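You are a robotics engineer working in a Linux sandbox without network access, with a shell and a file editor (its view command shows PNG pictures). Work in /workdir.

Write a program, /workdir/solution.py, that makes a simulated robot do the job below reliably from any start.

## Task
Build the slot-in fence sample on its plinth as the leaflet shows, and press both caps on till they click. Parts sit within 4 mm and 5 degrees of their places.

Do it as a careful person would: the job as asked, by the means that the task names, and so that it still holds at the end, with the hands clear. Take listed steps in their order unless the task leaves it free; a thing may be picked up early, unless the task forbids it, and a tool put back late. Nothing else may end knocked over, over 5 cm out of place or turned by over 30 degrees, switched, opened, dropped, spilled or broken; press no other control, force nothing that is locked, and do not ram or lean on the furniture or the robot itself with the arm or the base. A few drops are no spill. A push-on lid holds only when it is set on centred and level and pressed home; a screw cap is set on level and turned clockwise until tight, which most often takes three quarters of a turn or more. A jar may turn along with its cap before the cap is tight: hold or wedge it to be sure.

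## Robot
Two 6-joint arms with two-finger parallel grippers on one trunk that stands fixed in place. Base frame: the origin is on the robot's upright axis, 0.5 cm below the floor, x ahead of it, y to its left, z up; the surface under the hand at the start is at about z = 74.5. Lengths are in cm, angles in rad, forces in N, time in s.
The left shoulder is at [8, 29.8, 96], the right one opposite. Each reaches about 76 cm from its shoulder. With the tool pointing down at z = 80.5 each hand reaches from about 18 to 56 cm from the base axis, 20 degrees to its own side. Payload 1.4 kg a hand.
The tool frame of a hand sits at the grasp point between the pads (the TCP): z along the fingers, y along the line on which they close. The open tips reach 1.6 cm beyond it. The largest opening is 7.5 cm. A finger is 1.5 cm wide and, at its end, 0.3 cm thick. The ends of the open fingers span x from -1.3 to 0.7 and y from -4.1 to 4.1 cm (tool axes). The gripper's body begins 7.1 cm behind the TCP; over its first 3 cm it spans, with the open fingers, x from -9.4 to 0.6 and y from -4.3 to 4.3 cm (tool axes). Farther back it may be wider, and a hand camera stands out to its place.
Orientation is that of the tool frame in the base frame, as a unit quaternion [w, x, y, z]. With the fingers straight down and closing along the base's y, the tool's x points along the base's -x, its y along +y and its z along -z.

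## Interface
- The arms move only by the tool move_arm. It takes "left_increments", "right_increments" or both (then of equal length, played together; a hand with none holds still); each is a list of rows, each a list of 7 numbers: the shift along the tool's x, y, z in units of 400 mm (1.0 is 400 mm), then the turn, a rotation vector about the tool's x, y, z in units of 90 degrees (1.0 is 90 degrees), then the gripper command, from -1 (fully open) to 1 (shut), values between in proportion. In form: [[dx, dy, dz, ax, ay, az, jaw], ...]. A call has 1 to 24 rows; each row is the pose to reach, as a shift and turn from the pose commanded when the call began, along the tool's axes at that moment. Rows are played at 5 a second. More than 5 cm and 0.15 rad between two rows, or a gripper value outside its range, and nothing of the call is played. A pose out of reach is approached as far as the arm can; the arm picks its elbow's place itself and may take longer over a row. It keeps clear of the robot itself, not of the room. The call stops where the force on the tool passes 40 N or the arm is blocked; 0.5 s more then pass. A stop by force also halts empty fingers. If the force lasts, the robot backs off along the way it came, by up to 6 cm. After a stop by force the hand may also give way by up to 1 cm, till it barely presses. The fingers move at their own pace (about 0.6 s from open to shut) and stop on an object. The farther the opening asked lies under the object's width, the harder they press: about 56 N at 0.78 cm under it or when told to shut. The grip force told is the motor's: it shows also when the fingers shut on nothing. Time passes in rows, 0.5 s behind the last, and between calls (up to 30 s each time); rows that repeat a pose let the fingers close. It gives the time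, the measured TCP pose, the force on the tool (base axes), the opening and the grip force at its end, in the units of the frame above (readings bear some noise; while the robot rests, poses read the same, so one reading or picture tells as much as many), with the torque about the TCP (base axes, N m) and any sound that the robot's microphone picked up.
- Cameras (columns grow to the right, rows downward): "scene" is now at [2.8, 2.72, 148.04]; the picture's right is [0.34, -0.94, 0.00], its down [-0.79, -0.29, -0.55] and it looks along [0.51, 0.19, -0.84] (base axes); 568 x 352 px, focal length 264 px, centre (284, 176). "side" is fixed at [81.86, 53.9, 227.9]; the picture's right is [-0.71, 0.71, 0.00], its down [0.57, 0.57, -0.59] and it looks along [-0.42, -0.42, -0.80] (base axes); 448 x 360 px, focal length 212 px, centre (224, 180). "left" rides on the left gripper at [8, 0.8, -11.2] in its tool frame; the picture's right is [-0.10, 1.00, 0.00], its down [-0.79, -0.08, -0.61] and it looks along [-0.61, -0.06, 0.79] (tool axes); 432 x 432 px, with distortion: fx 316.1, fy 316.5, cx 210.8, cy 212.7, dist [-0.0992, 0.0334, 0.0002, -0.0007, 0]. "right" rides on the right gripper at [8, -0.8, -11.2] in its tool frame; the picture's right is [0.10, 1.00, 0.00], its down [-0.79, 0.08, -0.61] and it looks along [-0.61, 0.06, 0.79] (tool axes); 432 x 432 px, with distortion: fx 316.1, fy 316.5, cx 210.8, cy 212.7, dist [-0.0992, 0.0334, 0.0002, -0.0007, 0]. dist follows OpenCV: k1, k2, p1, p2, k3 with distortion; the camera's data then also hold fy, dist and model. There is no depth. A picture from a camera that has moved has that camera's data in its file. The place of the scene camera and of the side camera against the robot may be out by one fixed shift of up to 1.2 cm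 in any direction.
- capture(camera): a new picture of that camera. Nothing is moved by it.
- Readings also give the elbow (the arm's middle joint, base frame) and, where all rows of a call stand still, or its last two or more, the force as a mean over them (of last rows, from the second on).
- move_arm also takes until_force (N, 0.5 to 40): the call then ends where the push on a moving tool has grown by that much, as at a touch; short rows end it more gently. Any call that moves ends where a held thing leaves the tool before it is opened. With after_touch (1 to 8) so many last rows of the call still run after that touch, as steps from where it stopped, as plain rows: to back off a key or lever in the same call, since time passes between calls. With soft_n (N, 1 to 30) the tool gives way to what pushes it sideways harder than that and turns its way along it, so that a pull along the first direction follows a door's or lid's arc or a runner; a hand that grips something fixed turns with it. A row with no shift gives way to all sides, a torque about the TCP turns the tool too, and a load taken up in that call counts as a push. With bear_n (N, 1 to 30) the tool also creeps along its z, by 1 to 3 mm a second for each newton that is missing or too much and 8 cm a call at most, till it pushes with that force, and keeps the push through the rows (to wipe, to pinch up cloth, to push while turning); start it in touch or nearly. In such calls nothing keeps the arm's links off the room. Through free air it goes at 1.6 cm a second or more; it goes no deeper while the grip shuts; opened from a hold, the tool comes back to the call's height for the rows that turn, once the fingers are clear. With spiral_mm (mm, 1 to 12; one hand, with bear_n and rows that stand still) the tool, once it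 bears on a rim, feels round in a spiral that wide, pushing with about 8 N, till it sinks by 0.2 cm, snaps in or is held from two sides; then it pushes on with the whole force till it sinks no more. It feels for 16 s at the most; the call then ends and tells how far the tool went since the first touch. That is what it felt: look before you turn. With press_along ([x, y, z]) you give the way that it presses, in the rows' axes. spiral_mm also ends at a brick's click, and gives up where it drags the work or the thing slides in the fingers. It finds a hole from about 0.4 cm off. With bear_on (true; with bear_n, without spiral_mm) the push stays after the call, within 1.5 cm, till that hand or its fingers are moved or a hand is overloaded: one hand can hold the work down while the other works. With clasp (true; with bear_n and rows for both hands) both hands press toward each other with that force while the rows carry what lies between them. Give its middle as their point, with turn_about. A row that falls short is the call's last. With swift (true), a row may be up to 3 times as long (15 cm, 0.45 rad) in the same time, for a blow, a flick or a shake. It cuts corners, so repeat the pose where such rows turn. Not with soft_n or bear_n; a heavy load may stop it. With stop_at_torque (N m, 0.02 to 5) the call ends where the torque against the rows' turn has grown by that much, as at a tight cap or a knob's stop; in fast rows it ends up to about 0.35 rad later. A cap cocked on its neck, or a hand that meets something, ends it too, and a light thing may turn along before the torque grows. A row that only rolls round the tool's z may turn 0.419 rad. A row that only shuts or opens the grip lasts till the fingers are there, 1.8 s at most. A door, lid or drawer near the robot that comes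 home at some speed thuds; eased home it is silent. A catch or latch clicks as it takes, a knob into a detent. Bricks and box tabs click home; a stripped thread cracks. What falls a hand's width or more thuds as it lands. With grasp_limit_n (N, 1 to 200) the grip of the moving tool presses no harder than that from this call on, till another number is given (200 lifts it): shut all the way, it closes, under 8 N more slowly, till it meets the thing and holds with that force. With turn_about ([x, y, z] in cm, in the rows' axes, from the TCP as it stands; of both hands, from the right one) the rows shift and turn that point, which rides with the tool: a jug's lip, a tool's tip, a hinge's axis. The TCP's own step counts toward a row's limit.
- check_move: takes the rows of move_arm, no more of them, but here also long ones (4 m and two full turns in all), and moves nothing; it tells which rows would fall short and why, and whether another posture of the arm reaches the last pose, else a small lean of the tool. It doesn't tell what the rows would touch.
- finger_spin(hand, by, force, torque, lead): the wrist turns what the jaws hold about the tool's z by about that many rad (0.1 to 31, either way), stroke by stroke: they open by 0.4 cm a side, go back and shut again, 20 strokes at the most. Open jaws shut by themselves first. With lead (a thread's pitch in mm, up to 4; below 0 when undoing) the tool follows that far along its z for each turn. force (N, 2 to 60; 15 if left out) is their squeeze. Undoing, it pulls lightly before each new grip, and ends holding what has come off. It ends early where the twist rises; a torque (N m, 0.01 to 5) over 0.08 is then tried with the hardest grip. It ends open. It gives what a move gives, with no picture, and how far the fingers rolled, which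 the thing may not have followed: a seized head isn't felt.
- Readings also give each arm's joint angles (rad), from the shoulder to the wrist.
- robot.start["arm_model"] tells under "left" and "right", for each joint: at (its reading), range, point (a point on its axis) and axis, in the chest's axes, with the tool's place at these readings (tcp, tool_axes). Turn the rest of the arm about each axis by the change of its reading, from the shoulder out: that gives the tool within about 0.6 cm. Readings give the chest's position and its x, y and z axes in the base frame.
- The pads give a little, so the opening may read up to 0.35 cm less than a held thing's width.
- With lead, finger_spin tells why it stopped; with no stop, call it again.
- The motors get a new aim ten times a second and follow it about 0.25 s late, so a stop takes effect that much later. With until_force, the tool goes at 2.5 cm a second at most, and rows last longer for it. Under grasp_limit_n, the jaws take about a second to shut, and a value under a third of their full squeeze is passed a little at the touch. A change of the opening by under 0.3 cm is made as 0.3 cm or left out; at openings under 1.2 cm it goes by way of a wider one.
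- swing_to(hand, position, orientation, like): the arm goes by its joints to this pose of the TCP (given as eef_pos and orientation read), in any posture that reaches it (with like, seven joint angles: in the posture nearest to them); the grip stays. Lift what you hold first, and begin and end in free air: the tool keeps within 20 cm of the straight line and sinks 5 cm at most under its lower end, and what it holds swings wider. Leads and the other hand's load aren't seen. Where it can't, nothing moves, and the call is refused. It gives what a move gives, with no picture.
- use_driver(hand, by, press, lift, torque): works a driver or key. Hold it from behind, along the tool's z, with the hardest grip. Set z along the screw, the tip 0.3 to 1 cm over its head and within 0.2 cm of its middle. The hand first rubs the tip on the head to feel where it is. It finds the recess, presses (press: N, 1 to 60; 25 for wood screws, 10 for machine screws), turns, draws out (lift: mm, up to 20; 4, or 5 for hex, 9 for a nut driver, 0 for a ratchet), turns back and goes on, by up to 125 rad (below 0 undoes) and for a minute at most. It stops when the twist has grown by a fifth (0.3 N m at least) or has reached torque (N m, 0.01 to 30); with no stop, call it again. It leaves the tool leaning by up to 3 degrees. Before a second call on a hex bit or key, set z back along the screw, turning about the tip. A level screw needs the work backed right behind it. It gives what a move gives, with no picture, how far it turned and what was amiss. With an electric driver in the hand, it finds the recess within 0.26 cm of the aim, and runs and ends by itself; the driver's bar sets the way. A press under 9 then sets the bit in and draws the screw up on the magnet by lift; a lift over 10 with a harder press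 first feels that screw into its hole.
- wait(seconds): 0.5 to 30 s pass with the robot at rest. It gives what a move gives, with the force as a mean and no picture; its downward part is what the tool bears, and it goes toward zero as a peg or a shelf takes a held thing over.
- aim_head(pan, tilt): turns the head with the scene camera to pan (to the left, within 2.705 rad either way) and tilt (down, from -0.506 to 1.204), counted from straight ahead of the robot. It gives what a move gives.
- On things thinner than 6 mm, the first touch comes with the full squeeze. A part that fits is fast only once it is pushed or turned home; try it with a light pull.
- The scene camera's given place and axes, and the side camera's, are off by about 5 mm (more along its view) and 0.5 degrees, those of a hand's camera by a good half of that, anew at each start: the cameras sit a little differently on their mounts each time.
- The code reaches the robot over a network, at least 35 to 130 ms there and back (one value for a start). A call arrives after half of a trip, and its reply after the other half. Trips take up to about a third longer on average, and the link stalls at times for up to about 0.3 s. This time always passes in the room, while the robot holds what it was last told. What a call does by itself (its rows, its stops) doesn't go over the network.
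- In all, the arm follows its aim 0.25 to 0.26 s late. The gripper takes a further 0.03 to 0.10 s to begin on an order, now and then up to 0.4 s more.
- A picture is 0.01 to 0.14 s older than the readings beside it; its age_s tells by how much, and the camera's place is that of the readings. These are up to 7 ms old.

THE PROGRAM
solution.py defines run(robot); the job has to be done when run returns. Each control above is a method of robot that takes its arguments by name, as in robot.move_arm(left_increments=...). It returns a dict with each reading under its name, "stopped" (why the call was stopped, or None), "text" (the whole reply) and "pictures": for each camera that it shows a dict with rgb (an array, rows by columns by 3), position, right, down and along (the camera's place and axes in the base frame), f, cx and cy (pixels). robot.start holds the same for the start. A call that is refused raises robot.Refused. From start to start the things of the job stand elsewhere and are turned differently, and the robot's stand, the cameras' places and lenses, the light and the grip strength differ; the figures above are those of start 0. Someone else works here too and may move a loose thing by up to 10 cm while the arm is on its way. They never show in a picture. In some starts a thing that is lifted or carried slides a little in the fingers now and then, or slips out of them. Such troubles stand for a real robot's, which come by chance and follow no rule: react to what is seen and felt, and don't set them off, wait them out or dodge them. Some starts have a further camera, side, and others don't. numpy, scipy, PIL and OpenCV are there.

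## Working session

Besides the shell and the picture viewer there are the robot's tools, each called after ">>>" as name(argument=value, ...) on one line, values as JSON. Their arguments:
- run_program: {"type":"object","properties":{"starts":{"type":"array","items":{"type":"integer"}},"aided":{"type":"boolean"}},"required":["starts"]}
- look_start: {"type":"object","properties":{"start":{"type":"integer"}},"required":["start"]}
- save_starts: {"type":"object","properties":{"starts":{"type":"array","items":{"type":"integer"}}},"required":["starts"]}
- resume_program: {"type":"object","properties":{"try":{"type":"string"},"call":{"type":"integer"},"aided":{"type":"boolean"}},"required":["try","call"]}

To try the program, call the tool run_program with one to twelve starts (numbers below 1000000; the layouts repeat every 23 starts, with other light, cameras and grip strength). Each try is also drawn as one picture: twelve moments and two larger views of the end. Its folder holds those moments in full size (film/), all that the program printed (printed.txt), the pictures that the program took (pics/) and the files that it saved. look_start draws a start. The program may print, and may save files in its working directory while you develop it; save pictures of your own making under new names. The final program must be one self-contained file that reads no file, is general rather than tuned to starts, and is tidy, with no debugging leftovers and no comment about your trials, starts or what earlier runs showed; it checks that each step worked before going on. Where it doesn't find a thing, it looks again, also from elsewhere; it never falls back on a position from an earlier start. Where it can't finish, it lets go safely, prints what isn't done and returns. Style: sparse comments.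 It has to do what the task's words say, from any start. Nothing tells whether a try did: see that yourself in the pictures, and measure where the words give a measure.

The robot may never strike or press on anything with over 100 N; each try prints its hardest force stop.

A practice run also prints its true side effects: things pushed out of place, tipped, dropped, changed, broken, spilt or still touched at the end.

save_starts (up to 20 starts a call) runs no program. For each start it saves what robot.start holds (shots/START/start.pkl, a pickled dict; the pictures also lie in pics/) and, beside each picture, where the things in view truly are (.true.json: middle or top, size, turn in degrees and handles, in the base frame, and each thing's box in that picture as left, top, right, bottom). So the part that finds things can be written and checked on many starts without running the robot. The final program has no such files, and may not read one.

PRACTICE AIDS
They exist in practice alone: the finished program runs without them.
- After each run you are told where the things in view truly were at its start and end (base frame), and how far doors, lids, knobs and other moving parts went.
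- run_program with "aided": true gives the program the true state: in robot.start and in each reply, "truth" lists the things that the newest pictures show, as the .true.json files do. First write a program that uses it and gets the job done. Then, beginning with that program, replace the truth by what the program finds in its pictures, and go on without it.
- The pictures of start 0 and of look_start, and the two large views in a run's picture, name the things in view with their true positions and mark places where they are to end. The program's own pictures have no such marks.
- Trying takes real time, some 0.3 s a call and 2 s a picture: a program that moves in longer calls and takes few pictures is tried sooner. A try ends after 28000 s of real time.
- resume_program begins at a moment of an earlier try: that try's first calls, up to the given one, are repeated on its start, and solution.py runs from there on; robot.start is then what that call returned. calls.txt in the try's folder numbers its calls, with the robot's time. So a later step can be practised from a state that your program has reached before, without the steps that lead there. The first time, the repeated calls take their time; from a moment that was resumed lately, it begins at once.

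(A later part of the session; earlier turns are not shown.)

```bash
cd /workdir && cat src/d_motion.py src/g_job.py
```

```text
# ---------------------------------------------------------------- moving

STIFFNESS = np.array([80., 80., 80., 10., 10., 10.])
FRICTION = np.array([.004, .007, .007, .009, .008, .006])
LOCAL_LAG = np.array([.0015, .002, .002, .004, .002, .002])
WEIGHTS = {'post': 2.4, 'rail': 1., 'larch': .6, 'teal': .6, 'cap': .4}
LEVERS = np.array([1., 1., .8, .5, .4, .3])
SHAKE = np.linspace([2.2, 2., -2., 3., 3., 3.], [.9, .9, -.9, 1., 1., 1.], 14) * (-1) ** np.arange(14)[:, None]


class Trouble(Exception):
    """A step did not go as it should."""


def read_pose(reply, hand):
    w, x, y, z = reply[hand + '_orientation']
    return pose(reply[hand + '_eef_pos'], Rotation.from_quat([x, y, z, w]).as_matrix())


def in_steps(hand, postures, step, swing):
    """Fills in postures between the given ones, so that the tool moves and turns by no more than this in a step."""
    out = []
    for a, b in zip(postures, postures[1:]):
        for n in itertools.count(1):
            T = tool_at(hand, np.linspace(a, b, n + 1))
            moved, turned = gap(T[:-1], T[1:])
            if moved.max() <= step and turned.max() <= swing:
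                break
        out += list(np.linspace(a, b, n + 1)[1:])
    return np.array(out)


def part_balls(thing, T, size):
    half = thing.shape.half * size
    radius = np.sort(half)[:2].mean() if thing.kind != 'cap' else half[2]
    centres = grid(*[np.linspace(-max(h - radius, 0), max(h - radius, 0), int(np.ceil(h / radius * 1.3 - .6))) for h in half])
    return np.c_[apply(T, centres), np.full(len(centres), radius * 1.15)]


def laden_balls(world, hand):
    balls, held = hand_balls(hand, world.opening[hand] if world.held(hand) else FULL_OPEN), world.held(hand)
    return np.r_[balls, part_balls(held, world.local(held), world.size)] if held else balls


class Space:
    """The room that one arm has among all that is known; `others` are postures of the other arm to keep clear of."""

    def __init__(self, world, hand, others=(), skip=(), balls=None, apart=.5):
        self.hand, self.table, self.apart = hand, world.table, apart
        self.balls = laden_balls(world, hand) if balls is None else balls
        self.boxes = world.fixtures + [box for t in world.known() if t not in skip and t.on not in SIDE for box in world.boxes(t)]
        self.others = [arm_balls(OTHER[hand], q, laden_balls(world, OTHER[hand])) for q in others]

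    def clearance(self, q, floor=0.):
        centres, radii = arm_balls(self.hand, q, self.balls)
        d, n = centres[..., 2] - self.table + floor, len(self.balls)
        for own in (centres[..., n:n + 3, :], radii[n]), (shoulder(self.hand)[None], 7.):
            d[..., :n] = np.minimum(d[..., :n], ball_distance(centres[..., :n, :], *own))
        for T, half in self.boxes:
            d = np.minimum(d, box_distance(centres, T, half))
        for other in self.others:
            d = np.minimum(d, ball_distance(centres, *other) - self.apart)
        return (d - radii).min(-1)

    def route(self, start, goal, margin, rng):
        """Postures that lead from start to goal, found by growing a tree from either end; None if there are none."""
        ends = np.array([start, goal])
        allowed = self.clearance(ends) - .1

        def free(a, b):
            Q = np.linspace(a, b, 2 + int(norm((b - a) * LEVERS) / .025))
            need = np.minimum(margin, (allowed + 4 * norm((Q[:, None] - ends) * LEVERS, axis=-1)).min(1))
            solved, room = solve(self.hand, tool_at(self.hand, Q))
            return (room > -.02).all() and abs(solved - Q).max() < .01 and (self.clearance(Q) > need).all()

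        def grow(tree, target, limit):
            way = min(tree, key=lambda way: norm((way[-1] - target) * LEVERS))
            q = way[-1] + (target - way[-1]) * min(1, limit / (norm((target - way[-1]) * LEVERS) + 1e-9))
            if free(way[-1], q):
                tree.append(way + [q])
                return tree[-1]

        if free(start, goal):
            return [start, goal]
        trees = [[start]], [[goal]]
        for k in range(900):
            target = ends[rng.integers(2)] + rng.normal(0, rng.choice([.15, .4, .8]), 6)
            near = grow(trees[k % 2], target.clip(LIMITS[:, 0] + .05, LIMITS[:, 1] - .05), .3)
            far = near and grow(trees[1 - k % 2], near[-1], 9.)
            if far:
                way = (far + near[-2::-1]) if k % 2 else (near + far[-2::-1])
                short = way[:1]
                while len(way) > 1:
                    way = way[next(j for j in range(len(way) - 1, 0, -1) if j == 1 or free(way[0], way[j])):]
                    short.append(way[0])
                return short
        return None


class Lag:
    """Learns how far each joint stays behind its command, through friction, its own weight and the load's."""

    def __init__(self):
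        ones, weights = np.ones(6), np.array(list(WEIGHTS.values()))
        self.x = np.r_[np.tile(np.r_[FRICTION, .05 * ones, 0 * ones, 0 * ones], 2), weights]
        self.P = np.diag(np.r_[np.tile(np.r_[.4 * FRICTION, .04 * ones, .03 * ones, .001 * ones], 2), .1 * weights + .4] ** 2)

    def terms(self, hand, q, way, load):
        A, first, sag = np.zeros((6, len(self.x))), 24 * (hand == 'right'), weight_torques(hand, q) / STIFFNESS
        A[:, first:first + 24] = np.hstack([np.diag(way), np.diag(way * abs(sag)), np.diag(sag), np.eye(6)])
        if load:
            A[:, 48 + list(WEIGHTS).index(load[0])] = torques(hand, q, [(6, load[1], UP)]) / STIFFNESS
        return A

    def expect(self, *case):
        return self.terms(*case) @ self.x

    def forget(self, hand):
        """Drops what held only near the posture that the arm is leaving."""
        local = np.arange(18, 24) + 24 * (hand == 'right')
        self.x[local] = self.P[local] = self.P[:, local] = 0
        self.P[local, local] = LOCAL_LAG ** 2

    def learn(self, lag, noise, joints, *case):
        A = self.terms(*case)[joints]
        miss, S = lag[joints] - A @ self.x, A @ self.P @ A.T
        S += np.diag(np.maximum(noise ** 2, miss ** 2 / 4 - S.diagonal()))
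        K = self.P @ A.T @ inv(S)
        self.x, self.P = self.x + K @ miss, self.P - K @ A @ self.P


class Body:
    """Moves the arms to true poses, allowing for their errors and for their soft, sticking joints."""

    def __init__(self, robot, world):
        self.robot, self.world, self.rng, self.lag = robot, world, np.random.default_rng(0), Lag()
        self.clicks = 0
        self.take(robot.start)
        self.aim, self.unsure = dict(world.q), set(SIDE)
        self.jaw, self.way = {hand: -1. for hand in SIDE}, {hand: np.zeros(6) for hand in SIDE}

    def take(self, reply):
        self.reply = reply
        self.clicks += any(sound in str(reply.get('heard')) for sound in ('snap', 'click'))
        for hand in SIDE:
            self.world.moved(hand, np.delete(reply[hand + '_joint angles'], 2))
            self.world.opening[hand] = reply[hand + '_opening']

    def load(self, hand):
        held = self.world.held(hand)
        return held and (held.kind, self.world.local(held)[:3, 3])

    def strain(self, hand, q, push):
        """How far the joints give when the held part, or else the fingertips, push down with this force."""
        load = self.load(hand)
        return torques(hand, q, [(6, load[1] if load else TIP * UP, -push * UP)]) / STIFFNESS if push else 0.

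    def anchor(self, hand):
        """Rows count from the commanded pose, which is not told. Commanding a pose outright makes it known."""
        q = self.world.q[hand] + self.lag.expect(hand, self.world.q[hand], self.way[hand], self.load(hand))
        T = tool_at(hand, q)
        far, turned = gap(T, tool_at(hand, self.aim[hand]))
        if hand not in self.unsure and far < .6 and turned < .022:
            return
        print('  anchor', hand, hand in self.unsure, '%.2f %.3f' % (far, turned))  # DEV
        try:
            self.take(self.robot.swing_to(hand=hand, position=T[:3, 3].tolist(), like=np.insert(q, 2, 0).tolist(),
                                          orientation=np.roll(Rotation.from_matrix(T[:3, :3]).as_quat(), 1).tolist()))
        except self.robot.Refused:
            return
        self.aim[hand] = q
        self.unsure.discard(hand)

    def play(self, hand, aims):
        """Commands these postures row by row."""
        aims = in_steps(hand, [self.aim[hand], *aims], 4.8, .14)
        for first in range(0, len(aims), 24):
            part = aims[first:first + 24]
            D = inv(tool_at(hand, self.aim[hand])) @ tool_at(hand, part)
            rows = np.c_[D[:, :3, 3] / 40, rotvec(D[:, :3, :3]) / QUARTER, np.full(len(D), self.jaw[hand])]
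            try:
                self.take(self.robot.move_arm(**{hand + '_increments': rows.tolist()}))
            except self.robot.Refused as refusal:
                raise Trouble(f'a move was refused: {refusal}')
            self.aim[hand] = part[-1]
            if self.reply['stopped'] or any(hand + ' hand' in key for key in self.reply):
                self.aim, self.unsure = dict(self.world.q), set(SIDE)
                raise Trouble(self.reply['stopped'] or f'the {hand} arm fell short')
            if any(self.emptied(either) for either in SIDE):
                raise Trouble('a part has slipped out')

    def emptied(self, hand):
        return self.world.held(hand) and self.world.opening[hand] < 1.

    def follow(self, hand, postures, push=None):
        """Goes through true postures, aiming each joint beyond its goal by its lag. `push`: N downward, when in touch."""
        w, load, aims = self.world, self.load(hand), []
        at, way, run = w.posture(hand), self.way[hand], np.zeros(6)
        for q, force in zip(postures, np.zeros(len(postures)) + (0. if push is None else push)):
            step = np.where(abs(q - at) > .002, q - at, 0)
            run = np.where(step * run < 0, step, run + step)
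            way, at = np.where(step, np.sign(step), way), at + step
            error = w.joint_error(hand, q) + w.get((hand, 'backlash')) * np.where(run, way - w.way[hand], 0)
            aims.append(q - error + self.lag.expect(hand, q, way, load) + self.strain(hand, q, force))
        self.way[hand] = way
        self.play(hand, aims + aims[-1:])
        w.way[hand] = np.where(abs(run) > .008, way, w.way[hand])
        if push is None and abs(run).max() > .015:
            self.lag.learn(self.aim[hand] - w.q[hand], .0045, abs(run) > .015, hand, at, way, load)

    def straight(self, hand, poses, step):
        poses, path = [self.world.frame(hand), *poses], []
        for A, B in zip(poses, poses[1:]):
            far, turned = gap(A, B)
            path += list(between(A, B, 1 + int(max(far, turned * 16) / step)))
        Q, room = solve(hand, np.array(path))
        if room.min() < -.02:
            raise Trouble('a straight move is out of reach')
        return Q

    def line(self, hand, *poses, step=1.5, push=None):
        self.follow(hand, self.straight(hand, poses, step), push)

    def settle(self, hand, T, push=None):
        """Goes to a pose close by with a fading shake, which leaves each joint in the middle of its friction."""
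        w, q, load, still = self.world, self.straight(hand, [T], 9.)[-1], self.load(hand), np.zeros(6)
        rest = self.lag.expect(hand, q, still, load)
        friction = np.maximum(self.lag.expect(hand, q, still + 1, load) - rest, FRICTION / 2)
        aim = q - w.joint_error(hand, q) + rest + self.strain(hand, q, push)
        self.way[hand] = still
        self.play(hand, [*(aim + SHAKE * friction), aim])
        if push is None:
            self.lag.learn(aim - w.q[hand], .0014, still == 0, hand, q, still, load)

    def travel(self, hand, goal, space, margin):
        """Goes round all that is in the way. False if no way is found."""
        way = space.route(self.world.posture(hand), goal, margin, self.rng)
        if way is None:
            return False
        self.anchor(hand)
        self.lag.forget(hand)
        step = 3. if self.world.held(hand) else 4.
        legs = [in_steps(hand, leg, step, step / 30) for leg in zip(way, way[1:])]
        self.follow(hand, np.concatenate([np.r_[leg, leg[-1:]] for leg in legs]))
        self.anchor(hand)
        return True

    def spread(self, hand, width):
        """Sets the opening for the moves to come."""
        self.jaw[hand] = float(np.clip(1 - 2 * width / FULL_OPEN, -1, 1))

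    def grip(self, hand, width):
        self.spread(hand, width)
        self.play(hand, [self.aim[hand]] * 2)
        return self.world.opening[hand]


# ---------------------------------------------------------------- the job

POST_MIDDLE = SOCKET_FLOOR + POST_LENGTH / 2
HEIGHTS = np.array([BAR_THICK if kind == 'rail' else SLAT_HEIGHT for kind in STACK])
LEVELS = SOCKET_FLOOR + FOOT + np.cumsum(HEIGHTS) - HEIGHTS / 2
PLACES = ([('post', np.array([x, 0, POST_MIDDLE])) for x in span(SOCKET_X)] + list(zip(STACK, LEVELS[:, None] * UP))
          + [('cap', np.array([x, 0, POST_TOP - CAP_DEPTH + CAP_HEIGHT / 2])) for x in span(SOCKET_X)])
# Ways in. Each row: tilt along and across the plinth (degrees), the low corner's shift toward its two walls, its depth.
POST_ENTRY = [(9, 9, -.5, -.5, -.8), (9, 9, -.5, -.5, .7), (9, 9, .6, .6, .9), (4, 4, .6, .6, 1.1), (0, 0, .5, .5, 1.3),
              (0, 0, 0, 0, 2.6)]
BAR_ENTRY = [(5, 22, -.4, -.7, -.8), (5, 22, -.4, -.7, .8), (5, 22, .25, -.7, .8), (0, 22, .25, -.7, .8),
             (0, 22, 0, .45, .8), (0, 14, 0, .55, .8), (0, 0, 0, .55, 1.), (0, 0, 0, -.35, 1.4), (0, 0, 0, 0, 1.5)]
CAP_ENTRY = [(10, 10, -.5, -.5, -.7), (10, 10, -.5, -.5, .6), (10, 10, 1.1, 1.1, .7), (4, 4, 1.1, 1.1, .7), (0, 0, .9, .9, .7),
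             (0, 0, 0, 0, .7)]
GENTLY = .8
TRIES = 10
SEATED_DOUBT = np.array([.1, .1, .15, .01, .01, .01])
POST_PLAY = np.array([.03, .03, .001, .003, .003, .008])


class Fitting:
    """A way into a close fit: tilted, so that one corner dips in first, leans on its walls and guides the rest."""

    def __init__(self, world, kind, mouth, spin, low):
        self.world, self.kind, self.mouth, self.spin, self.low = world, kind, mouth, pose(R=turn(2, spin)), np.r_[low, 0.]
        self.entry = {'post': POST_ENTRY, 'cap': CAP_ENTRY}.get(kind, BAR_ENTRY)

    def at(self, pitch=0., roll=0., along=0., across=0., depth=0.):
        half = (SHAPES[self.kind].half + BEVEL * (self.kind != 'cap')) * self.world.size
        corner, shift = self.low * half, self.low * [along, across, 0] * (-1 if self.kind == 'cap' else 1)
        lean = turn(1, deg(pitch) * self.low[0]) @ turn(0, -deg(roll) * self.low[1])
        return self.mouth() @ pose(corner + shift - depth * UP, lean) @ pose(half * UP - corner) @ self.spin

    def above(self, height=0.):
        return shifted(self.at(*self.entry[0]), height * UP)

    def depth(self, thing):
        """How deep the highest corner of the part's underside is in; none at all if the part is beside its place."""
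        corners = grid(span(1), span(1), [-1]) * thing.shape.half * self.world.size
        miss = apply(inv(self.at()) @ self.world.place(thing), corners) - corners
        return -miss[:, 2].max() if abs(miss[:, :2]).max() < 1.6 else 0.


class Builder(Keeper):
    def __init__(self, robot):
        super().__init__(robot)
        self.done, self.part = 0, None

    def posts(self):
        return sorted([t for t in self.world.known('post') if t.on == 'plinth'], key=lambda t: t.scaled[0])

    def slot(self, level):
        """The pose midway between the posts at a height."""
        w = self.world
        a, b = (apply(w.place(post), w.size * (level - POST_MIDDLE) * UP) for post in self.posts())
        return pose((a + b) / 2, turn(2, heading(b - a)))

    def bring(self, thing, fittings, depths):
        """Fetches a part and holds it over its place. Gives the fitting chosen, and the arm's postures along it."""
        w = self.world
        courses = [[f.above(1.7), f.at(*f.entry[1]), f.at(*f.entry[2])] + [f.at(depth=d) for d in depths] for f in fittings]
        if thing.on not in SIDE:
            thing.failures_when_taken = thing.failures
            self.fetch(thing, courses)
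        k = self.best_course(thing, courses)
        ahead = [solve(thing.on, self.tool_for(thing, T))[0] for T in courses[k]]
        self.make_way(OTHER[thing.on], ahead)
        self.go(thing.on, ahead[0], 1.5)
        self.body.line(thing.on, self.tool_for(thing, fittings[k].above(.5)))
        print('low', fittings[k].low, 'grip', thing.on, inv(w.local(thing))[:3, 2:].T.ravel())  # DEV
        return fittings[k], ahead

    def watch(self, thing, mouth, views, ahead):
        """Looks from one side after another till it is well known where the part is over its place."""
        w, eye, seen = self.world, OTHER[thing.on], False
        w.loosen(thing, HELD_DOUBT, .4)
        for post in self.posts():
            w.loosen(post, POST_PLAY)
        before = inv(mouth()) @ w.place(thing)  # DEV
        for points, side, distance in views(SIDE[eye]):
            with contextlib.suppress(Trouble):
                self.face(eye, apply(mouth(), points * w.size), mouth()[:3, :3] @ side, distance,
                          spread=.25, own=[thing, w.plinth, *self.posts()], others=ahead)
                view = self.glance(eye)
                seen |= bool(view.found and view.refind(thing))
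            if self.body.unsure or self.body.emptied(thing.on):
                raise Trouble('something went amiss while looking')
            doubt = w.spread(lambda x: (inv(w.place(w.plinth, x)) @ w.place(thing, x))[..., :3, 3]).max()
            print('  obs', seen, '%.2f' % doubt, off(self, thing, mouth() @ before)); before = inv(mouth()) @ w.place(thing)  # DEV
            if seen and doubt < .08:
                return
        if not seen or doubt > .3:
            raise Trouble(f'the {thing.kind} is not made out over its place')

    def enter(self, thing, fitting):
        path = [self.tool_for(thing, fitting.at(*row)) for row in fitting.entry for _ in range(2)]
        self.body.line(thing.on, path[0], step=.6)
        print('  start', off(self, thing, fitting.above()))  # DEV
        self.body.line(thing.on, *path[2:], step=.6, push=GENTLY)

    def insert(self, thing, mouth, spins, depths, views, need):
        """Gets a part into the mouth of its place, deeper than `need`, while the other hand's camera watches."""
        w = self.world
        fittings = [Fitting(w, thing.kind, mouth, spin, low) for spin in spins for low in grid((1, -1), (1, -1))]
        fitting, ahead = self.bring(thing, fittings, depths)
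        self.watch(thing, mouth, views, ahead)
        self.enter(thing, fitting)
        print('  entered %.2f' % fitting.depth(thing), off(self, thing, fitting.at()))  # DEV
        w.loosen(thing, HELD_DOUBT / 2)
        for post in self.posts():
            w.loosen(post, 2 * POST_PLAY)
        self.look(OTHER[thing.on], thing)
        print('DEPTH', thing.kind, '%.2f' % fitting.depth(thing), off(self, thing, fitting.at()), near(self, thing))  # DEV
        if fitting.depth(thing) < need:
            raise Trouble(f'the {thing.kind} did not go in')
        return fitting

    def set_post(self, post, where):
        w = self.world

        def mouth():
            return w.place(w.plinth) @ pose(w.size * np.array([where[0], 0, SOCKET_TOP]))

        def views(eye):
            return [(grid((-2, 2), (-2, 2), (-2, 2, 6)), side, 21) for side in ([-.7 * eye, -.7, .6], [0, -1, .8], [-eye, 0, .8])]

        fitting, hand = self.insert(post, mouth, (0, np.pi), [w.size * (SOCKET_TOP - SOCKET_FLOOR)], views, 1.3), post.on
        w.put(post, 'plinth', fitting.spin, [.05, .05, .03, .003, .003, .012], where)
        self.let_go(hand)

    def slide_in(self, bar, where):
        w, body = self.world, self.body

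        def views(eye):
            points = grid(-eye * np.array([12, 8, -9]), (-2, 2), (-3, 3))
            return [(points, [-eye, 0, .7], 29), (points, [-.7 * eye, -1, .5], 27), (points[:8], [0, -1, 0], 20)]

        depth = w.size * (POST_TOP + bar.shape.half[2] + BEVEL - where[2])
        fitting, hand = self.insert(bar, lambda: self.slot(POST_TOP), (0, np.pi), np.linspace(0, depth - 2.2, 3), views, .6), bar.on
        T = self.tool_for(bar, shifted(self.slot(where[2]), 1.2 * UP) @ fitting.spin)
        body.line(hand, T, step=1.1, push=GENTLY / 2)
        print('down %.2f' % (depth - fitting.depth(bar)), off(self, bar, fitting.at(depth=depth - 1.2)))  # DEV
        if fitting.depth(bar) < depth - 2.:
            body.settle(hand, T, push=GENTLY)
            print('shaken %.2f' % (depth - fitting.depth(bar)), off(self, bar, fitting.at(depth=depth - 1.2)))  # DEV
        if fitting.depth(bar) < depth - 3.:
            raise Trouble(f'the {bar.kind} stuck in the grooves')
        w.put(bar, 'plinth', fitting.spin, [.1, .07, .03, .02, .003, .004], where)
        self.let_go(hand, .7)

    def press(self, hand, T):
        """Presses down ever harder till a click is heard."""
        body, q, force = self.body, solve(hand, T)[0], 0
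        with contextlib.suppress(Trouble):
            while force < 45 and not body.clicks:
                body.follow(hand, [q] * 3, push=force + np.array([2, 4, 6]))
                force += 6
                print('  press', force, body.reply[hand + '_wrist_force'], body.clicks, off(self, self.part, T @ self.world.local(self.part)))  # DEV
            body.follow(hand, [q] * 6, push=np.linspace(force, 0, 7)[1:])
        if not body.clicks:
            raise Trouble('the cap has not clicked')

    def press_cap(self, cap, where):
        w, post = self.world, self.posts()[int(where[0] > 0)]

        def mouth():
            return w.place(post) @ pose(w.size * POST_LENGTH / 2 * UP) @ inv(post.at)

        def views(eye):
            points = grid((-2.5, 2.5), (-2.5, 2.5), (-4, 0, 2))
            return [(points, side, 17) for side in ([-eye, -.2, .3], [0, -1, .3])]

        fitting, hand = self.insert(cap, mouth, QUARTER * np.arange(4), [w.size * CAP_DEPTH], views, .2), cap.on
        self.press(hand, self.tool_for(cap, fitting.at(depth=w.size * CAP_DEPTH)))
        w.put(cap, 'plinth', fitting.spin, [.15, .15, .1, .01, .01, .02], where)
        self.let_go(hand)

    def seated(self, thing):
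        """Looks at a part from the front. True: it is in its place. False: it is near it. None: it is not there."""
        w, T = self.world, self.world.place(thing)
        hand, half = nearer_hand(T[:3, 3]), thing.shape.half * w.size
        side = w.place(w.plinth)[:3, :3] @ [self.rng.uniform(-.6, .6) * (thing.failures > 0), -1, .7]
        self.park(OTHER[hand])
        self.face(hand, apply(T, CORNERS * (half + 1)), side, 16 + 1.2 * half.max(), own=[thing, w.plinth, *self.posts()], spread=.25)
        for post in self.posts():
            w.loosen(post, 2 * POST_PLAY)
        view = self.glance(hand, thing)
        for doubt, need in ((SEATED_DOUBT, .6), (8 * SEATED_DOUBT, .8)):
            w.loosen(thing, doubt)
            if view.fit(thing, need):
                if thing.kind == 'post' and view.grooves(thing) < -.4:
                    w.x[thing.slot][5] += QUARTER
                far, turned = gap(w.local(thing), shifted(thing.at, w.size * thing.scaled))
                print('SEATED', thing.kind, need, off(self, thing, w.place(w.plinth) @ shifted(thing.at, w.size * thing.scaled)), true_off(self, thing), getattr(view, 'groove', ''))  # DEV
                return bool(far < .4 and turned < deg(5))
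        return None

    def lose(self, thing):
        """A part that slips out right over its place may have fallen into it."""
        w, where = self.world, PLACES[self.done][1]
        T = inv(w.place(w.plinth)) @ w.place(thing)
        thing.on = None
        if norm(T[:2, 3] - w.size * where[:2]) < 2:
            w.put(thing, 'plinth', pose(R=turn(2, QUARTER * round(heading(T[:3, 0]) / QUARTER))), SEATED_DOUBT, where)

    def choose(self, kind, where):
        """The part to put in next: the one in hand, unless that grip keeps failing, or else the handiest on the table."""
        w = self.world
        for thing in [t for t in w.things if t.on in SIDE]:
            if thing.failures < thing.failures_when_taken + 2:
                return thing
            self.put_down(thing)
        if self.missing():
            self.sweep()
        if not self.loose(kind):
            raise Trouble(f'no {kind} is found')
        goal = np.zeros(3) if kind in STACK else apply(w.place(w.plinth), where)
        return min(self.loose(kind), key=lambda t: norm((w.place(t)[:3, 3] - goal)[:2]) + 100 * (t.failures // 2))

    def fill(self, kind, where):
        """Puts a part in its place. One that was left there and sits badly is taken out and put in anew."""
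        self.survey()
        if not self.world.plinth.on:
            raise Trouble('the plinth is not found')
        if self.part and self.part.on == 'plinth':
            seated = self.seated(self.part)
            if seated and (kind != 'cap' or self.body.clicks):
                return
            if kind == 'cap' and self.body.clicks:
                raise Trouble('the cap has clicked but is not seen in its place')
            if seated is None:
                self.part.on = None
                self.survey()
        if not (self.part and self.part.on == 'plinth'):
            self.part = self.choose(kind, where)
        if self.part.on == 'table':
            self.inspect(self.part)
        {'post': self.set_post, 'cap': self.press_cap}.get(kind, self.slide_in)(self.part, where)
        if not self.seated(self.part):
            raise Trouble(f'the {kind} is not in its place')

    def get_ready(self):
        if 'SAVED' in globals(): return  # DEV
        w = self.world
        self.park(*SIDE)
        w.forget()
        self.survey()
        if not w.plinth.on:
            self.robot.aim_head(pan=self.rng.uniform(-.2, .7), tilt=self.rng.uniform(.8, 1.1))
            raise Trouble('the plinth is not found')
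        for hand in SIDE:
            self.calibrate(hand)
        if not self.picture('scene').fit(w.plinth, need=.8):
            raise Trouble('the plinth has been moved')

    def insist(self, step, *arguments):
        """Does a step, and after each mishap sorts things out and tries again."""
        for _ in range(TRIES):
            try:
                return step(*arguments)
            except Trouble as trouble:
                last = trouble
                say('T%d:' % self.done, str(trouble).replace('the ', '')[:70]); print('TROUBLE', trouble)  # DEV
            if self.part:
                self.part.failures += 1
            with contextlib.suppress(Trouble):
                self.recover()
        raise last

    def build(self):
        self.insist(self.get_ready)
        checkpoint(self, 'p%d' % self.done)  # DEV
        for kind, where in PLACES[self.done:]:
            self.part, self.body.clicks = None, 0
            self.insist(self.fill, kind, where)
            self.done += 1
            checkpoint(self, 'p%d' % self.done)  # DEV

    def clear_away(self):
        for hand in SIDE:
            if self.world.held(hand):
                self.put_down(self.world.held(hand))
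        self.park(*SIDE)


def run(robot):
    builder = Builder(robot)
    try:
        builder.build()
    except Trouble as trouble:
        print(f'Stopped, because {trouble}. Not put in:', ', '.join(kind for kind, _ in PLACES[builder.done:]))
    try:
        builder.insist(builder.clear_away)
    except Trouble as trouble:
        print(f'The hands are not clear, because {trouble}.')
```

```bash
cd /workdir && cat src/c_sight.py
```

```text
# ---------------------------------------------------------------- seeing

EDGE_NOISE, EDGE_BIAS, MODEL_ERROR = .45, .3, .025
BINS = 12


def ramp(v, low, high):
    return np.clip((v - low) / (high - low), 0, 1).astype(np.float32)


def sample(image, u):
    u = np.float32(u).reshape(len(u), -1, 2)
    return cv2.remap(image, u[..., 0], u[..., 1], cv2.INTER_LINEAR, borderMode=cv2.BORDER_REPLICATE)


class View:
    """A picture, with the means to fit the parts' edges to it and so to correct the world."""

    def __init__(self, world, camera, picture, scale=1.):
        self.world, self.camera, self.picture = world, camera, picture
        self.rng, self.agreed, self.found = np.random.default_rng(0), [], []
        axes = np.c_[picture['right'], picture['down'], picture['along']]
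        self.given = pose(picture['position'], Rotation.from_matrix(axes).as_matrix())
        self.f = scale * np.array([picture['f'], picture.get('fy', picture['f'])])
        self.centre, self.dist = scale * np.array([picture['cx'], picture['cy']]) - .5, picture.get('dist', (0, 0))
        self.rgb = cv2.resize(np.float32(picture['rgb']), None, fx=scale, fy=scale, interpolation=cv2.INTER_AREA)
        self.extent = np.array(self.rgb.shape[1::-1])
        upper = self.rgb[:self.extent[1] * 2 // 3].reshape(-1, 3)
        light = upper.sum(1)
        white = np.median(upper[(light >= np.percentile(light, 55)) & (light <= np.percentile(light, 95))], 0)
        self.rgb *= 160 / np.maximum(white, 20)
        r, g, b = np.log(cv2.GaussianBlur(self.rgb, (0, 0), .7) + 12).transpose(2, 0, 1)
        level = np.exp((r + g + b) / 3) - 12
        orange = ramp((r - b) * np.sqrt(level / 120 + .1), .18, .36) * ramp(r - g, .04, .12)
        teal = ramp(g - r, .12, .3)
        dark, grey = ramp(level, 130, 75), ramp(np.maximum(abs(r - b), abs(r - g)), .35, .2)
        self.like = {'larch': orange, 'cap': orange, 'teal': teal, 'post': dark * grey, 'rail': grey * ramp(level, 35, 60),
                     'plinth': .4 * dark + .6 * ramp(level, 100, 60) * ramp(r - g, .04, .12)}
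        self.blueness = b - (r + g) / 2

    def sheen(self):
        """This view with only the bluish sheen left in it that sets a lying rail's top apart from the table."""
        view, near = copy.copy(self), self.f[0] * (1. if self.camera in SIDE else .3)
        tint = cv2.GaussianBlur(128 + 700 * self.blueness, (0, 0), near / 400).clip(0, 255)
        tint = (tint - cv2.medianBlur(np.uint8(tint), int(near / 2.5) | 1)).clip(-10, 60)
        view.rgb, view.like = np.dstack([40 + tint] * 3), {'rail': ramp(tint, 4, 22) * self.like['rail']}
        vars(view).pop('slopes', None)
        return view

    def eye(self, x=None):
        w = self.world
        if self.camera in SIDE:
            return w.frame(self.camera, x) @ w.mount[self.camera] @ twist(w.get((self.camera, 'camera'), x))
        d = w.get('scene', x)
        return shifted(self.given @ twist(d * [0, 0, 0, 1, 1, 1]), d[..., :3])

    def seen_as(self, thing, x=None):
        """Takes the part's nominal shape into the camera's frame."""
        scale = self.world.get('size', x)
        return inv(self.eye(x)) @ self.world.place(thing, x) @ pose(R=scale[..., None] * np.eye(3))

    def pixels(self, D, points):
        p = apply(D, points)
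        xy = p[..., :2] / np.maximum(p[..., 2:], 1)
        r = (xy ** 2).sum(-1, keepdims=True).clip(max=1.5)
        return xy * (1 + self.dist[0] * r + self.dist[1] * r * r) * self.f + self.centre

    def screens(self, thing):
        """What may hide a part: (camera frame to its frame, its solids)."""
        w, eye = self.world, self.eye()
        out = [(inv(self.seen_as(t)), t.shape.solids) for t in w.known() if t is not thing]
        out.append((inv(BEAM[0]) @ eye, [faces(CORNERS * BEAM[1])]))
        return out + [(inv(T) @ eye, solids) for hand in SIDE for T, solids in arm_solids(w, hand, hand != self.camera)]

    def marks(self, thing, D, screens, edges=True, most=40):
        """Points along the part's visible edges: edge index, place, pixel, normal (outward), whether on the outline."""
        E, solids, Di = thing.shape.edges, thing.shape.solids, inv(D)
        lengths = norm(self.pixels(D, E[:, 0]) - self.pixels(D, E[:, 1]), axis=1)
        counts = (lengths * edges / np.where(thing.shape.ends, 3, 5)).astype(int).clip(0, most)
        e = np.repeat(np.arange(len(E)), counts)
        t = (np.arange(len(e)) - np.repeat(np.cumsum(counts) - counts, counts) + .5) / counts[e]
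        points = E[e, 0] + t[:, None] * (E[e, 1] - E[e, 0])
        u, p = self.pixels(D, points), apply(D, points)
        ok = (u > 4).all(1) & (u < self.extent - 5).all(1) & (p[:, 2] > 4)
        ok[ok] = ~crossed(Di[:3, 3], points[ok], solids, .04)
        for T, others in screens:
            ok[ok] = ~crossed(T[:3, 3], apply(T, p[ok]), others, .04)
        e, points, u, p = e[ok], points[ok], u[ok], p[ok]
        n = unit(self.pixels(D, points + .01 * unit(E[e, 1] - E[e, 0])) - u)[:, ::-1] * [-1, 1]
        beside = np.c_[n, 0 * e] * p[:, 2:] * 1.2 / self.f[0]
        plus, minus = (crossed(Di[:3, 3], apply(Di, 3 * (p + s * beside)), solids) for s in (1, -1))
        return e, points, u, np.where((plus & ~minus)[:, None], -n, n), plus != minus

    def snap(self, thing, e, u, n, outline, reach):
        """The offset along each normal to the likeliest edge in the picture, and how far that edge counts."""
        d = np.arange(-int(reach.max()) - 3, int(reach.max()) + 4)
        line, along = u[:, None] + d[:, None] * n[:, None], n[:, None, ::-1] * [-1, 1]
        colour = sum(sample(self.rgb, line + k * along) for k in (-1.5, 0, 1.5)) / 3
        g = norm(colour[:, 2:] - colour[:, :-2], axis=-1)
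        before, peak, after = g[:, :-2], g[:, 1:-1], g[:, 2:]
        strength = peak / (colour[:, 2:-2].mean(-1) + 25)
        like = sample(self.like[thing.kind], line)
        inner, outer = like[:, :-4], like[:, 4:]
        fits = np.where(outline[:, None], inner * (1 - .6 * outer), np.maximum(inner, outer))
        fits = np.where(thing.shape.tinted[e, None], fits, 1)
        score = strength / (strength + .3) * (.1 + fits) * np.exp(-(d[2:-2] / reach[:, None]) ** 2)
        score *= (peak > before) & (peak >= after) & (strength > .12) & (abs(d[2:-2]) <= reach[:, None] + .5)
        best = np.arange(len(u)), score.argmax(1)
        fine = .5 * (before - after) / np.minimum(before - 2 * peak + after, -1e-6)
        return (d[2:-2] + fine)[best], (score > 0)[best] * np.where(fits[best] > .15, 1, .5)

    def slopes(self):
        """For each direction, how plainly an edge runs across it at each pixel."""
        log = np.log(cv2.GaussianBlur(self.rgb, (0, 0), .8) + 20)
        gx, gy = cv2.Sobel(log, -1, 1, 0) / 8, cv2.Sobel(log, -1, 0, 1) / 8
        across = [norm(gx * np.cos(a) + gy * np.sin(a), axis=-1) for a in np.arange(BINS) * np.pi / BINS]
        clean = [np.float32(across[k] - 1.5 * across[k - BINS // 2]).clip(0) for k in range(BINS)]
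        return np.array([cv2.GaussianBlur(m / (m + .04), (0, 0), 1.) for m in clean])

    def evidence(self, thing, e, u, n, outline, radius):
        """How well the picture bears out these marks, for every shift of them up to a radius."""
        def around(image, at):
            return cv2.getRectSubPix(image, (2 * radius + 1,) * 2, tuple(np.round(at)))

        like, total = self.like[thing.kind], 0
        for tinted, at, normal, rim in zip(thing.shape.tinted[e], u, n, outline):
            edge = around(self.slopes[int(round(heading(normal) * BINS / np.pi)) % BINS], at)
            if tinted and rim:
                inner = around(like, at - 2 * normal)
                edge = edge * (.3 + .7 * inner) + .5 * (inner - around(like, at + 3 * normal))
            total = total + edge
        return total / max(len(u), 1)

    def coarse(self, thing, L, marks):
        """Tries poses drawn from the belief, each at every shift; gives the state (in units of L) that matches best."""
        x0 = self.world.x
        e, points, u0, n, outline = (part[::len(part) // 70 + 1] for part in marks)
        J = (self.pixels(self.seen_as(thing, x0 + 1e-3 * L.T), points) - u0) / 1e-3
        mean = J.mean(1)
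        C = mean.T @ mean + np.eye(2)
        radius = int(min(3.5 * np.sqrt(C.diagonal().max()) + 2, 90))
        shifts = np.stack(np.meshgrid(*[np.arange(-radius, radius + 1)] * 2), -1)
        prior = .004 * ((shifts @ inv(C)) * shifts).sum(-1)
        best, z = -np.inf, np.zeros(len(x0))
        warp = np.sqrt(((J - mean[:, None]) ** 2).sum(0).mean())
        for spread in (1., .5, .25):
            for trial in z + spread * self.rng.normal(size=(int(np.clip(8 * warp, 2, 40)), len(z))) * (warp > .5):
                u = self.pixels(self.seen_as(thing, x0 + L @ (trial - mean @ inv(C) @ mean.T @ trial)), points)
                score = self.evidence(thing, e, u, n, outline, radius) - prior
                if score.max() > best:
                    best, z, goal = score.max(), trial, np.round(u) + shifts.reshape(-1, 2)[score.argmax()]
        A, z = J.reshape(len(x0), -1).T / np.sqrt(len(e) / 4), np.zeros(len(x0))
        for _ in range(4):
            miss = (goal - self.pixels(self.seen_as(thing, x0 + L @ z), points)).ravel() / np.sqrt(len(e) / 4)
            z = z + np.linalg.solve(np.eye(len(z)) + A.T @ A, A.T @ miss - z)
        return z

    def fit(self, thing, need=.5, least=14, aligned=False):
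        """Fits one part. True: found, and the world is corrected. False: not where it was thought. None: not in view."""
        screens, ways = self.screens(thing), [(self, thing)]
        if (thing.kind, thing.on) == ('rail', 'table'):
            ways.insert(0, (self.sheen, copy.copy(thing)))
            ways[0][1].shape = RAIL_TOP
        for view, model in ways:
            self.agreed.clear()
            ends = model.shape.ends & ((thing.kind, thing.on) != ('post', 'table'))
            ends &= len(view.marks(model, view.seen_as(model), screens, ~ends)[0]) >= least
            found = view.match(model, ~ends, screens, need, least, aligned)
            if found:
                view.match(model, ends, screens, .7, 6, aligned)
                self.found.append(thing)
                break
        return found

    def fit_best(self, thing, put, guesses, need, aligned=False):
        """Fits a part from each of the guesses that `put` sets up, and keeps the best fit, if there is any."""
        w, best = self.world, 0
        start = chosen = w.x, w.P, dict(vars(thing))
        for guess in guesses:
            w.x, w.P = start[0].copy(), start[1].copy()
            put(guess)
            if self.fit(thing, need, 10, aligned):
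                score = np.mean(self.agreed) + (.08 * self.grooves(thing) if thing.kind == 'post' else 0)
                score += .05 * thing.at[2, 2] * (thing.on == 'table')
                self.tried = getattr(self, 'tried', []) + [(np.mean(self.agreed), score, w.place(thing))]  # DEV
                if score > best:
                    best, chosen = score, (w.x, w.P, dict(vars(thing), found_by=self.camera))
        w.x, w.P = chosen[:2]
        vars(thing).update(chosen[2])
        return best > 0

    def identify(self, thing, T, spread=2.):
        """Fits a part where a search has found it, in all the ways of lying there that look alike."""
        w, eye, belief = self.world, self.eye()[:3, 3], (self.world.x, self.world.P)

        def put(R):
            along = (w.table + rest_height(thing.kind, R) * w.size - eye[2]) / (T[2, 3] - eye[2])
            w.put_on_table(thing, pose(eye + along * (T[:3, 3] - eye), R), spread, {'cap': .3, 'post': .12}.get(thing.kind, .05))

        found = self.fit_best(thing, put, lookalikes(thing.kind, T[:3, :3]), .8 if thing is w.plinth else .5, thing.kind in STACK)
        if found and thing.kind == 'post' and spread > 1:
            T, (w.x, w.P), thing.on = w.place(thing), belief, None
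            return self.identify(thing, T, .7)
        return found

    def refind(self, thing):
        """Fits a held part; failing that, allows for it having slid and swung about the fingertips."""
        w, tips, at = self.world, pose(.7 * TIP * UP), self.world.local(thing)

        def put(angle):
            w.put(thing, thing.on, tips @ pose(R=turn(1, angle)) @ inv(tips) @ at, [.6, .08, .6, .015, .1, .015])

        found = self.fit(thing)
        return self.fit_best(thing, put, deg(np.arange(-60, 61, 12)), .7) if found is False else found

    def grooves(self, post):
        """Above 0 if the post's grooved sides show a stripe and its flat sides none, below 0 if it is the other way."""
        total, level = 0., np.log(self.rgb.mean(-1) + 12)
        for k in range(4):
            D = self.seen_as(post) @ pose(R=turn(2, k * QUARTER))
            for x, z, normal in [(1.45, POST_LENGTH / 2, UP)] * 2 + [(POST_HALF, z, X) for z in (-3, 3, 9)]:
                u = self.pixels(D, grid([x], (-1.45, 0, 1.45), [z]))
                a, b, c = sample(level, u)[:, 0]
                facing = unit(inv(D)[:3, 3] - [x, 0, z]) @ normal > .25 and (u > 0).all() and (u < self.extent).all()
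                total += (-1) ** k * facing * (abs(a - c) < .25) * (min(abs(b - a), abs(b - c), .4) - .12)
        self.groove = total  # DEV
        return total

    def match(self, thing, edges, screens, need, least, aligned):
        w = self.world
        marks = e, points, u, n, _ = self.marks(thing, self.seen_as(thing), screens, edges)
        if len(e) < least:
            return None
        L = np.linalg.cholesky(w.P + 1e-14 * np.eye(len(w.x)))
        moves = ((self.pixels(self.seen_as(thing, w.x + 1e-3 * L.T), points) - u) * n).sum(-1) / 1e-3
        sigma = (1. if self.camera in SIDE else .5) if aligned else norm(moves, axis=0).max()
        z = self.coarse(thing, L, marks) if sigma > 2.5 else np.zeros(len(w.x))
        for reach in np.minimum((7, 4, 2.5, 2), 2 + 3 * sigma):
            D = self.seen_as(thing, w.x + L @ z)
            e, points, u, n, outline = self.marks(thing, D, screens, edges)
            if len(e) < least:
                return False
            offset, found = self.snap(thing, e, u, n, outline, np.full(len(e), reach))
            J = ((self.pixels(self.seen_as(thing, w.x + L @ z + 1e-3 * L.T), points) - u) * n).sum(-1).T / 1e-3
            goal, member = offset + J @ z, e == np.unique(e)[:, None]
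            bias = EDGE_BIAS ** 2 + (MODEL_ERROR * self.f[0] / np.median(apply(D, points)[:, 2])) ** 2
            for _ in range(4):
                weight = found / (1 + ((goal - J @ z) / (.3 * reach)) ** 2) ** (1 if reach > 3 else 2) / EDGE_NOISE ** 2
                both = np.c_[J, goal]
                sums = (member * weight) @ both
                H = (both.T * weight) @ both - (sums.T / (member @ weight + 1 / bias)) @ sums
                information = np.eye(len(z)) + H[:-1, :-1]
                z = np.linalg.solve(information, H[:-1, -1])
        agree = found * (abs(goal - J @ z) < .6 + 2 * np.sqrt(bias))
        self.agreed += list(agree)
        telling = outline if outline.sum() >= least / 2 else np.ones(len(e), bool)
        self.last = dict(u=u, n=n, offset=goal - J @ z, agree=agree, found=found, e=e, z=z @ z, sigma=sigma, support=agree[telling].mean())  # DEV
        if agree[telling].mean() < max(need, .45 + z @ z / 60):
            return False
        w.x, w.P = w.x + L @ z, L @ np.linalg.solve(information, L.T)
        return True


def arm_solids(world, hand, whole=True):
    F = frames(hand, world.posture(hand))
    solids = HAND_SOLIDS + [faces(finger_corners(world.opening[hand], side)) for side in (1, -1)]
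    if not whole:
        return [(F[6], solids)]
    return [(F[6], solids + [CAMERA_SOLID])] + [(F[k], [planes]) for k, planes in LINK_SOLIDS]


# ---------------------------------------------------------------- searching

# The leaflet's print, on a sheet 40 wide: each patch's middle, half size and darkness.
PRINT = np.array([(9.7, 4.7, 8.7, 3, 1), (-9.5, 5.3, 3.2, 3, 1), (-14.5, 21.2, 4.2, 1.4, 1), (-9, 27.8, 10, 1, .4)]
                 + [(x, z, 2.8, 2.8, .5) for x, z in grid((-14.5, -4.9, 4.9, 14.5), (21.5, 13))[1:]])


class Search:
    """Looks for things whose place is not known, in what the known ones leave free of a picture."""

    def __init__(self, view):
        view = View(view.world, view.camera, view.picture, .5) if view.camera in SIDE else view
        self.view, self.world = view, view.world
        xy = (np.stack(np.meshgrid(*[np.arange(0, n, 2) for n in view.extent]), -1) + .5 - view.centre) / view.f
        xy *= 1 - view.dist[0] * (xy ** 2).sum(-1, keepdims=True)
        self.rays, self.shape = 300 * np.c_[xy.reshape(-1, 2), np.ones(xy.size // 2)], xy.shape[:2]
        self.taken = np.pad(np.zeros(view.extent[::-1] - 2, bool), 1, constant_values=True)
        for screen in view.screens(None):
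            self.cover(*screen)

    def cover(self, T, solids):
        hidden = crossed(T[:3, 3], apply(T, self.rays), solids, -.2).reshape(self.shape)
        self.taken |= cv2.resize(np.uint8(hidden), tuple(self.view.extent)) > 0

    def index(self, u):
        u = np.rint(u).astype(int).clip(0, self.view.extent - 1)
        return u[..., 1], u[..., 0]

    def outlines(self, kind, T):
        """How well the picture bears out the part's rough outline at each of these poses."""
        view, shape = (self.view.sheen, RAIL_TOP) if kind == 'rail' else (self.view, SHAPES[kind])
        like, (middle, half) = view.like[kind], shape.block * self.world.size
        D = inv(view.eye()) @ T @ pose(middle)
        rim = (BOX_EDGES.mean(1) * inv(D)[:, None, :3, 3] > half).sum(-1) == 1
        k = np.nonzero(rim)[0]
        a, b = (view.pixels(D, BOX_EDGES[:, end] * half)[rim] for end in (0, 1))
        n = unit(b - a)[:, ::-1] * [-1, 1]
        n *= np.sign(((a - view.pixels(D, np.zeros(3))[k]) * n).sum(1, keepdims=True))
        u = a[:, None] + np.array([.1, .3, .5, .7, .9, -.12, 1.12])[:, None] * (b - a)[:, None]
        at, within, beyond = (self.index(u + d * n[:, None]) for d in (0, -1.8, 2.2))
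        edge = view.slopes[(np.rint(heading(n) * BINS / np.pi).astype(int)[:, None] % BINS, *at)]
        contrast = (like[within] - like[beyond]).clip(-.3, 1)
        score = np.where(self.taken[beyond], .4 * edge * like[within], edge * (.15 + .5 * contrast) + .45 * contrast)
        score = np.where(self.taken[within], .15, score)
        score, weight = score[:, :5].mean(1) - .4 * score[:, 5:].mean(1).clip(0), np.sqrt(norm(b - a, axis=1))
        core = self.index(view.pixels(D, np.linspace(-.8, .8, 7)[:, None] * half.clip(max=8) * (half == half.max())))
        filled = (like[core] * ~self.taken[core]).mean(1)
        return np.bincount(k, weight * score, len(T)) / (np.bincount(k, weight, len(T)) + 1e-9) * np.sqrt(filled)

    def candidates(self, kind, centre, reach):
        """The likeliest poses of a kind of part on the table round a place, best first, but the outlying ones last."""
        view, w, half, poses = self.view, self.world, SHAPES[kind].half, []
        xs, ys = np.arange(-reach, reach, .8) + centre[:2, None]
        likely = (view.sheen if kind == 'rail' else view).like[kind] > .4
        for R in STANCES[kind]:
            places = grid(xs[abs(xs - 50) < 40], ys, [w.table + rest_height(kind, R) * w.size])
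            at = self.index(view.pixels(inv(view.eye()), places))
            yaws = np.arange(-np.pi, 0, 1.1 / (abs(R[:2]) @ half).max())
            poses.append(pose(places[likely[at] & ~self.taken[at], None], turn(2, yaws) @ R).reshape(-1, 4, 4))

        def rank(T):
            scores = np.concatenate([self.outlines(kind, some) for some in np.array_split(T, len(T) // 5000 + 1)])
            return scores * (.3 + .7 * ramp(norm(T[:, :2, 3] - centre[:2], axis=1), 50, 41)) * (.92 + .08 * T[:, 2, 2])

        poses = np.concatenate(poses)
        for _ in range(9):
            scores = rank(poses)
            if scores.max(initial=0) < .1:
                return
            best, poses = poses[np.argsort(-scores)[:60]], poses[scores > .1]
            for spread in (.6, .35, .2):
                d = spread * view.rng.normal(size=(30, len(best), 3)) * (np.arange(30) > 0)[:, None, None]
                swing = d[..., 2] / (abs(best[:, :2, :3]) @ half).max(1)
                tried = pose(best[:, :3, 3] + d * [1, 1, 0], turn(2, swing) @ best[:, :3, :3])
                scores = rank(tried.reshape(-1, 4, 4)).reshape(30, -1)
                best = tried[scores.argmax(0), np.arange(len(best))]
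            T = best[scores.max(0).argmax()]
            self.score = self.outlines(kind, T[None])[0]  # DEV
            if self.outlines(kind, T[None]) > .25:
                yield T
            poses = poses[box_distance(poses[:, :3, 3], T, half / 3) > 1]

    def leaflet(self):
        """The box that the leaflet and its prop take up, found behind the plinth by the pattern of its print."""
        view, w, xz = self.view, self.world, grid(np.arange(-19.5, 20, 1.5), np.arange(.8, 30, 1.5))
        ink = ramp(PRINT[:, 2:4] - abs(xz[:, None] - PRINT[:, :2]), -.8, .8).prod(-1) @ PRINT[:, 4]
        level = np.log(view.rgb.mean(-1) + 60)
        dark = cv2.GaussianBlur(cv2.morphologyEx(level, cv2.MORPH_CLOSE, np.ones((25, 25))) - level, (0, 0), 2)

        def foot(p):
            return w.place(w.plinth) @ pose(p[..., :3] * [1, 1, 0], turn(2, p[..., 2]) @ turn(0, -.61))

        best = np.array([[0, 14, 0, 1.04]] * 40)
        for spread in (1, .5, .3, .2, .1, .05):
            p = (best + spread * view.rng.normal(size=(100, 40, 4)) * [6, 5, .25, .05]).reshape(-1, 4)
            seen = dark[self.index(view.pixels(inv(view.eye()) @ foot(p), p[:, 3, None, None] * np.insert(xz, 1, 0, 1)))]
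            best = p[np.argsort(-unit(seen - seen.mean(1, keepdims=True)) @ ink)[:40]]
        return foot(best[0]) @ pose([0, 5, 15 * best[0, 3]]), np.array([20.4, 5.2, 15.5]) * best[0, 3]
```

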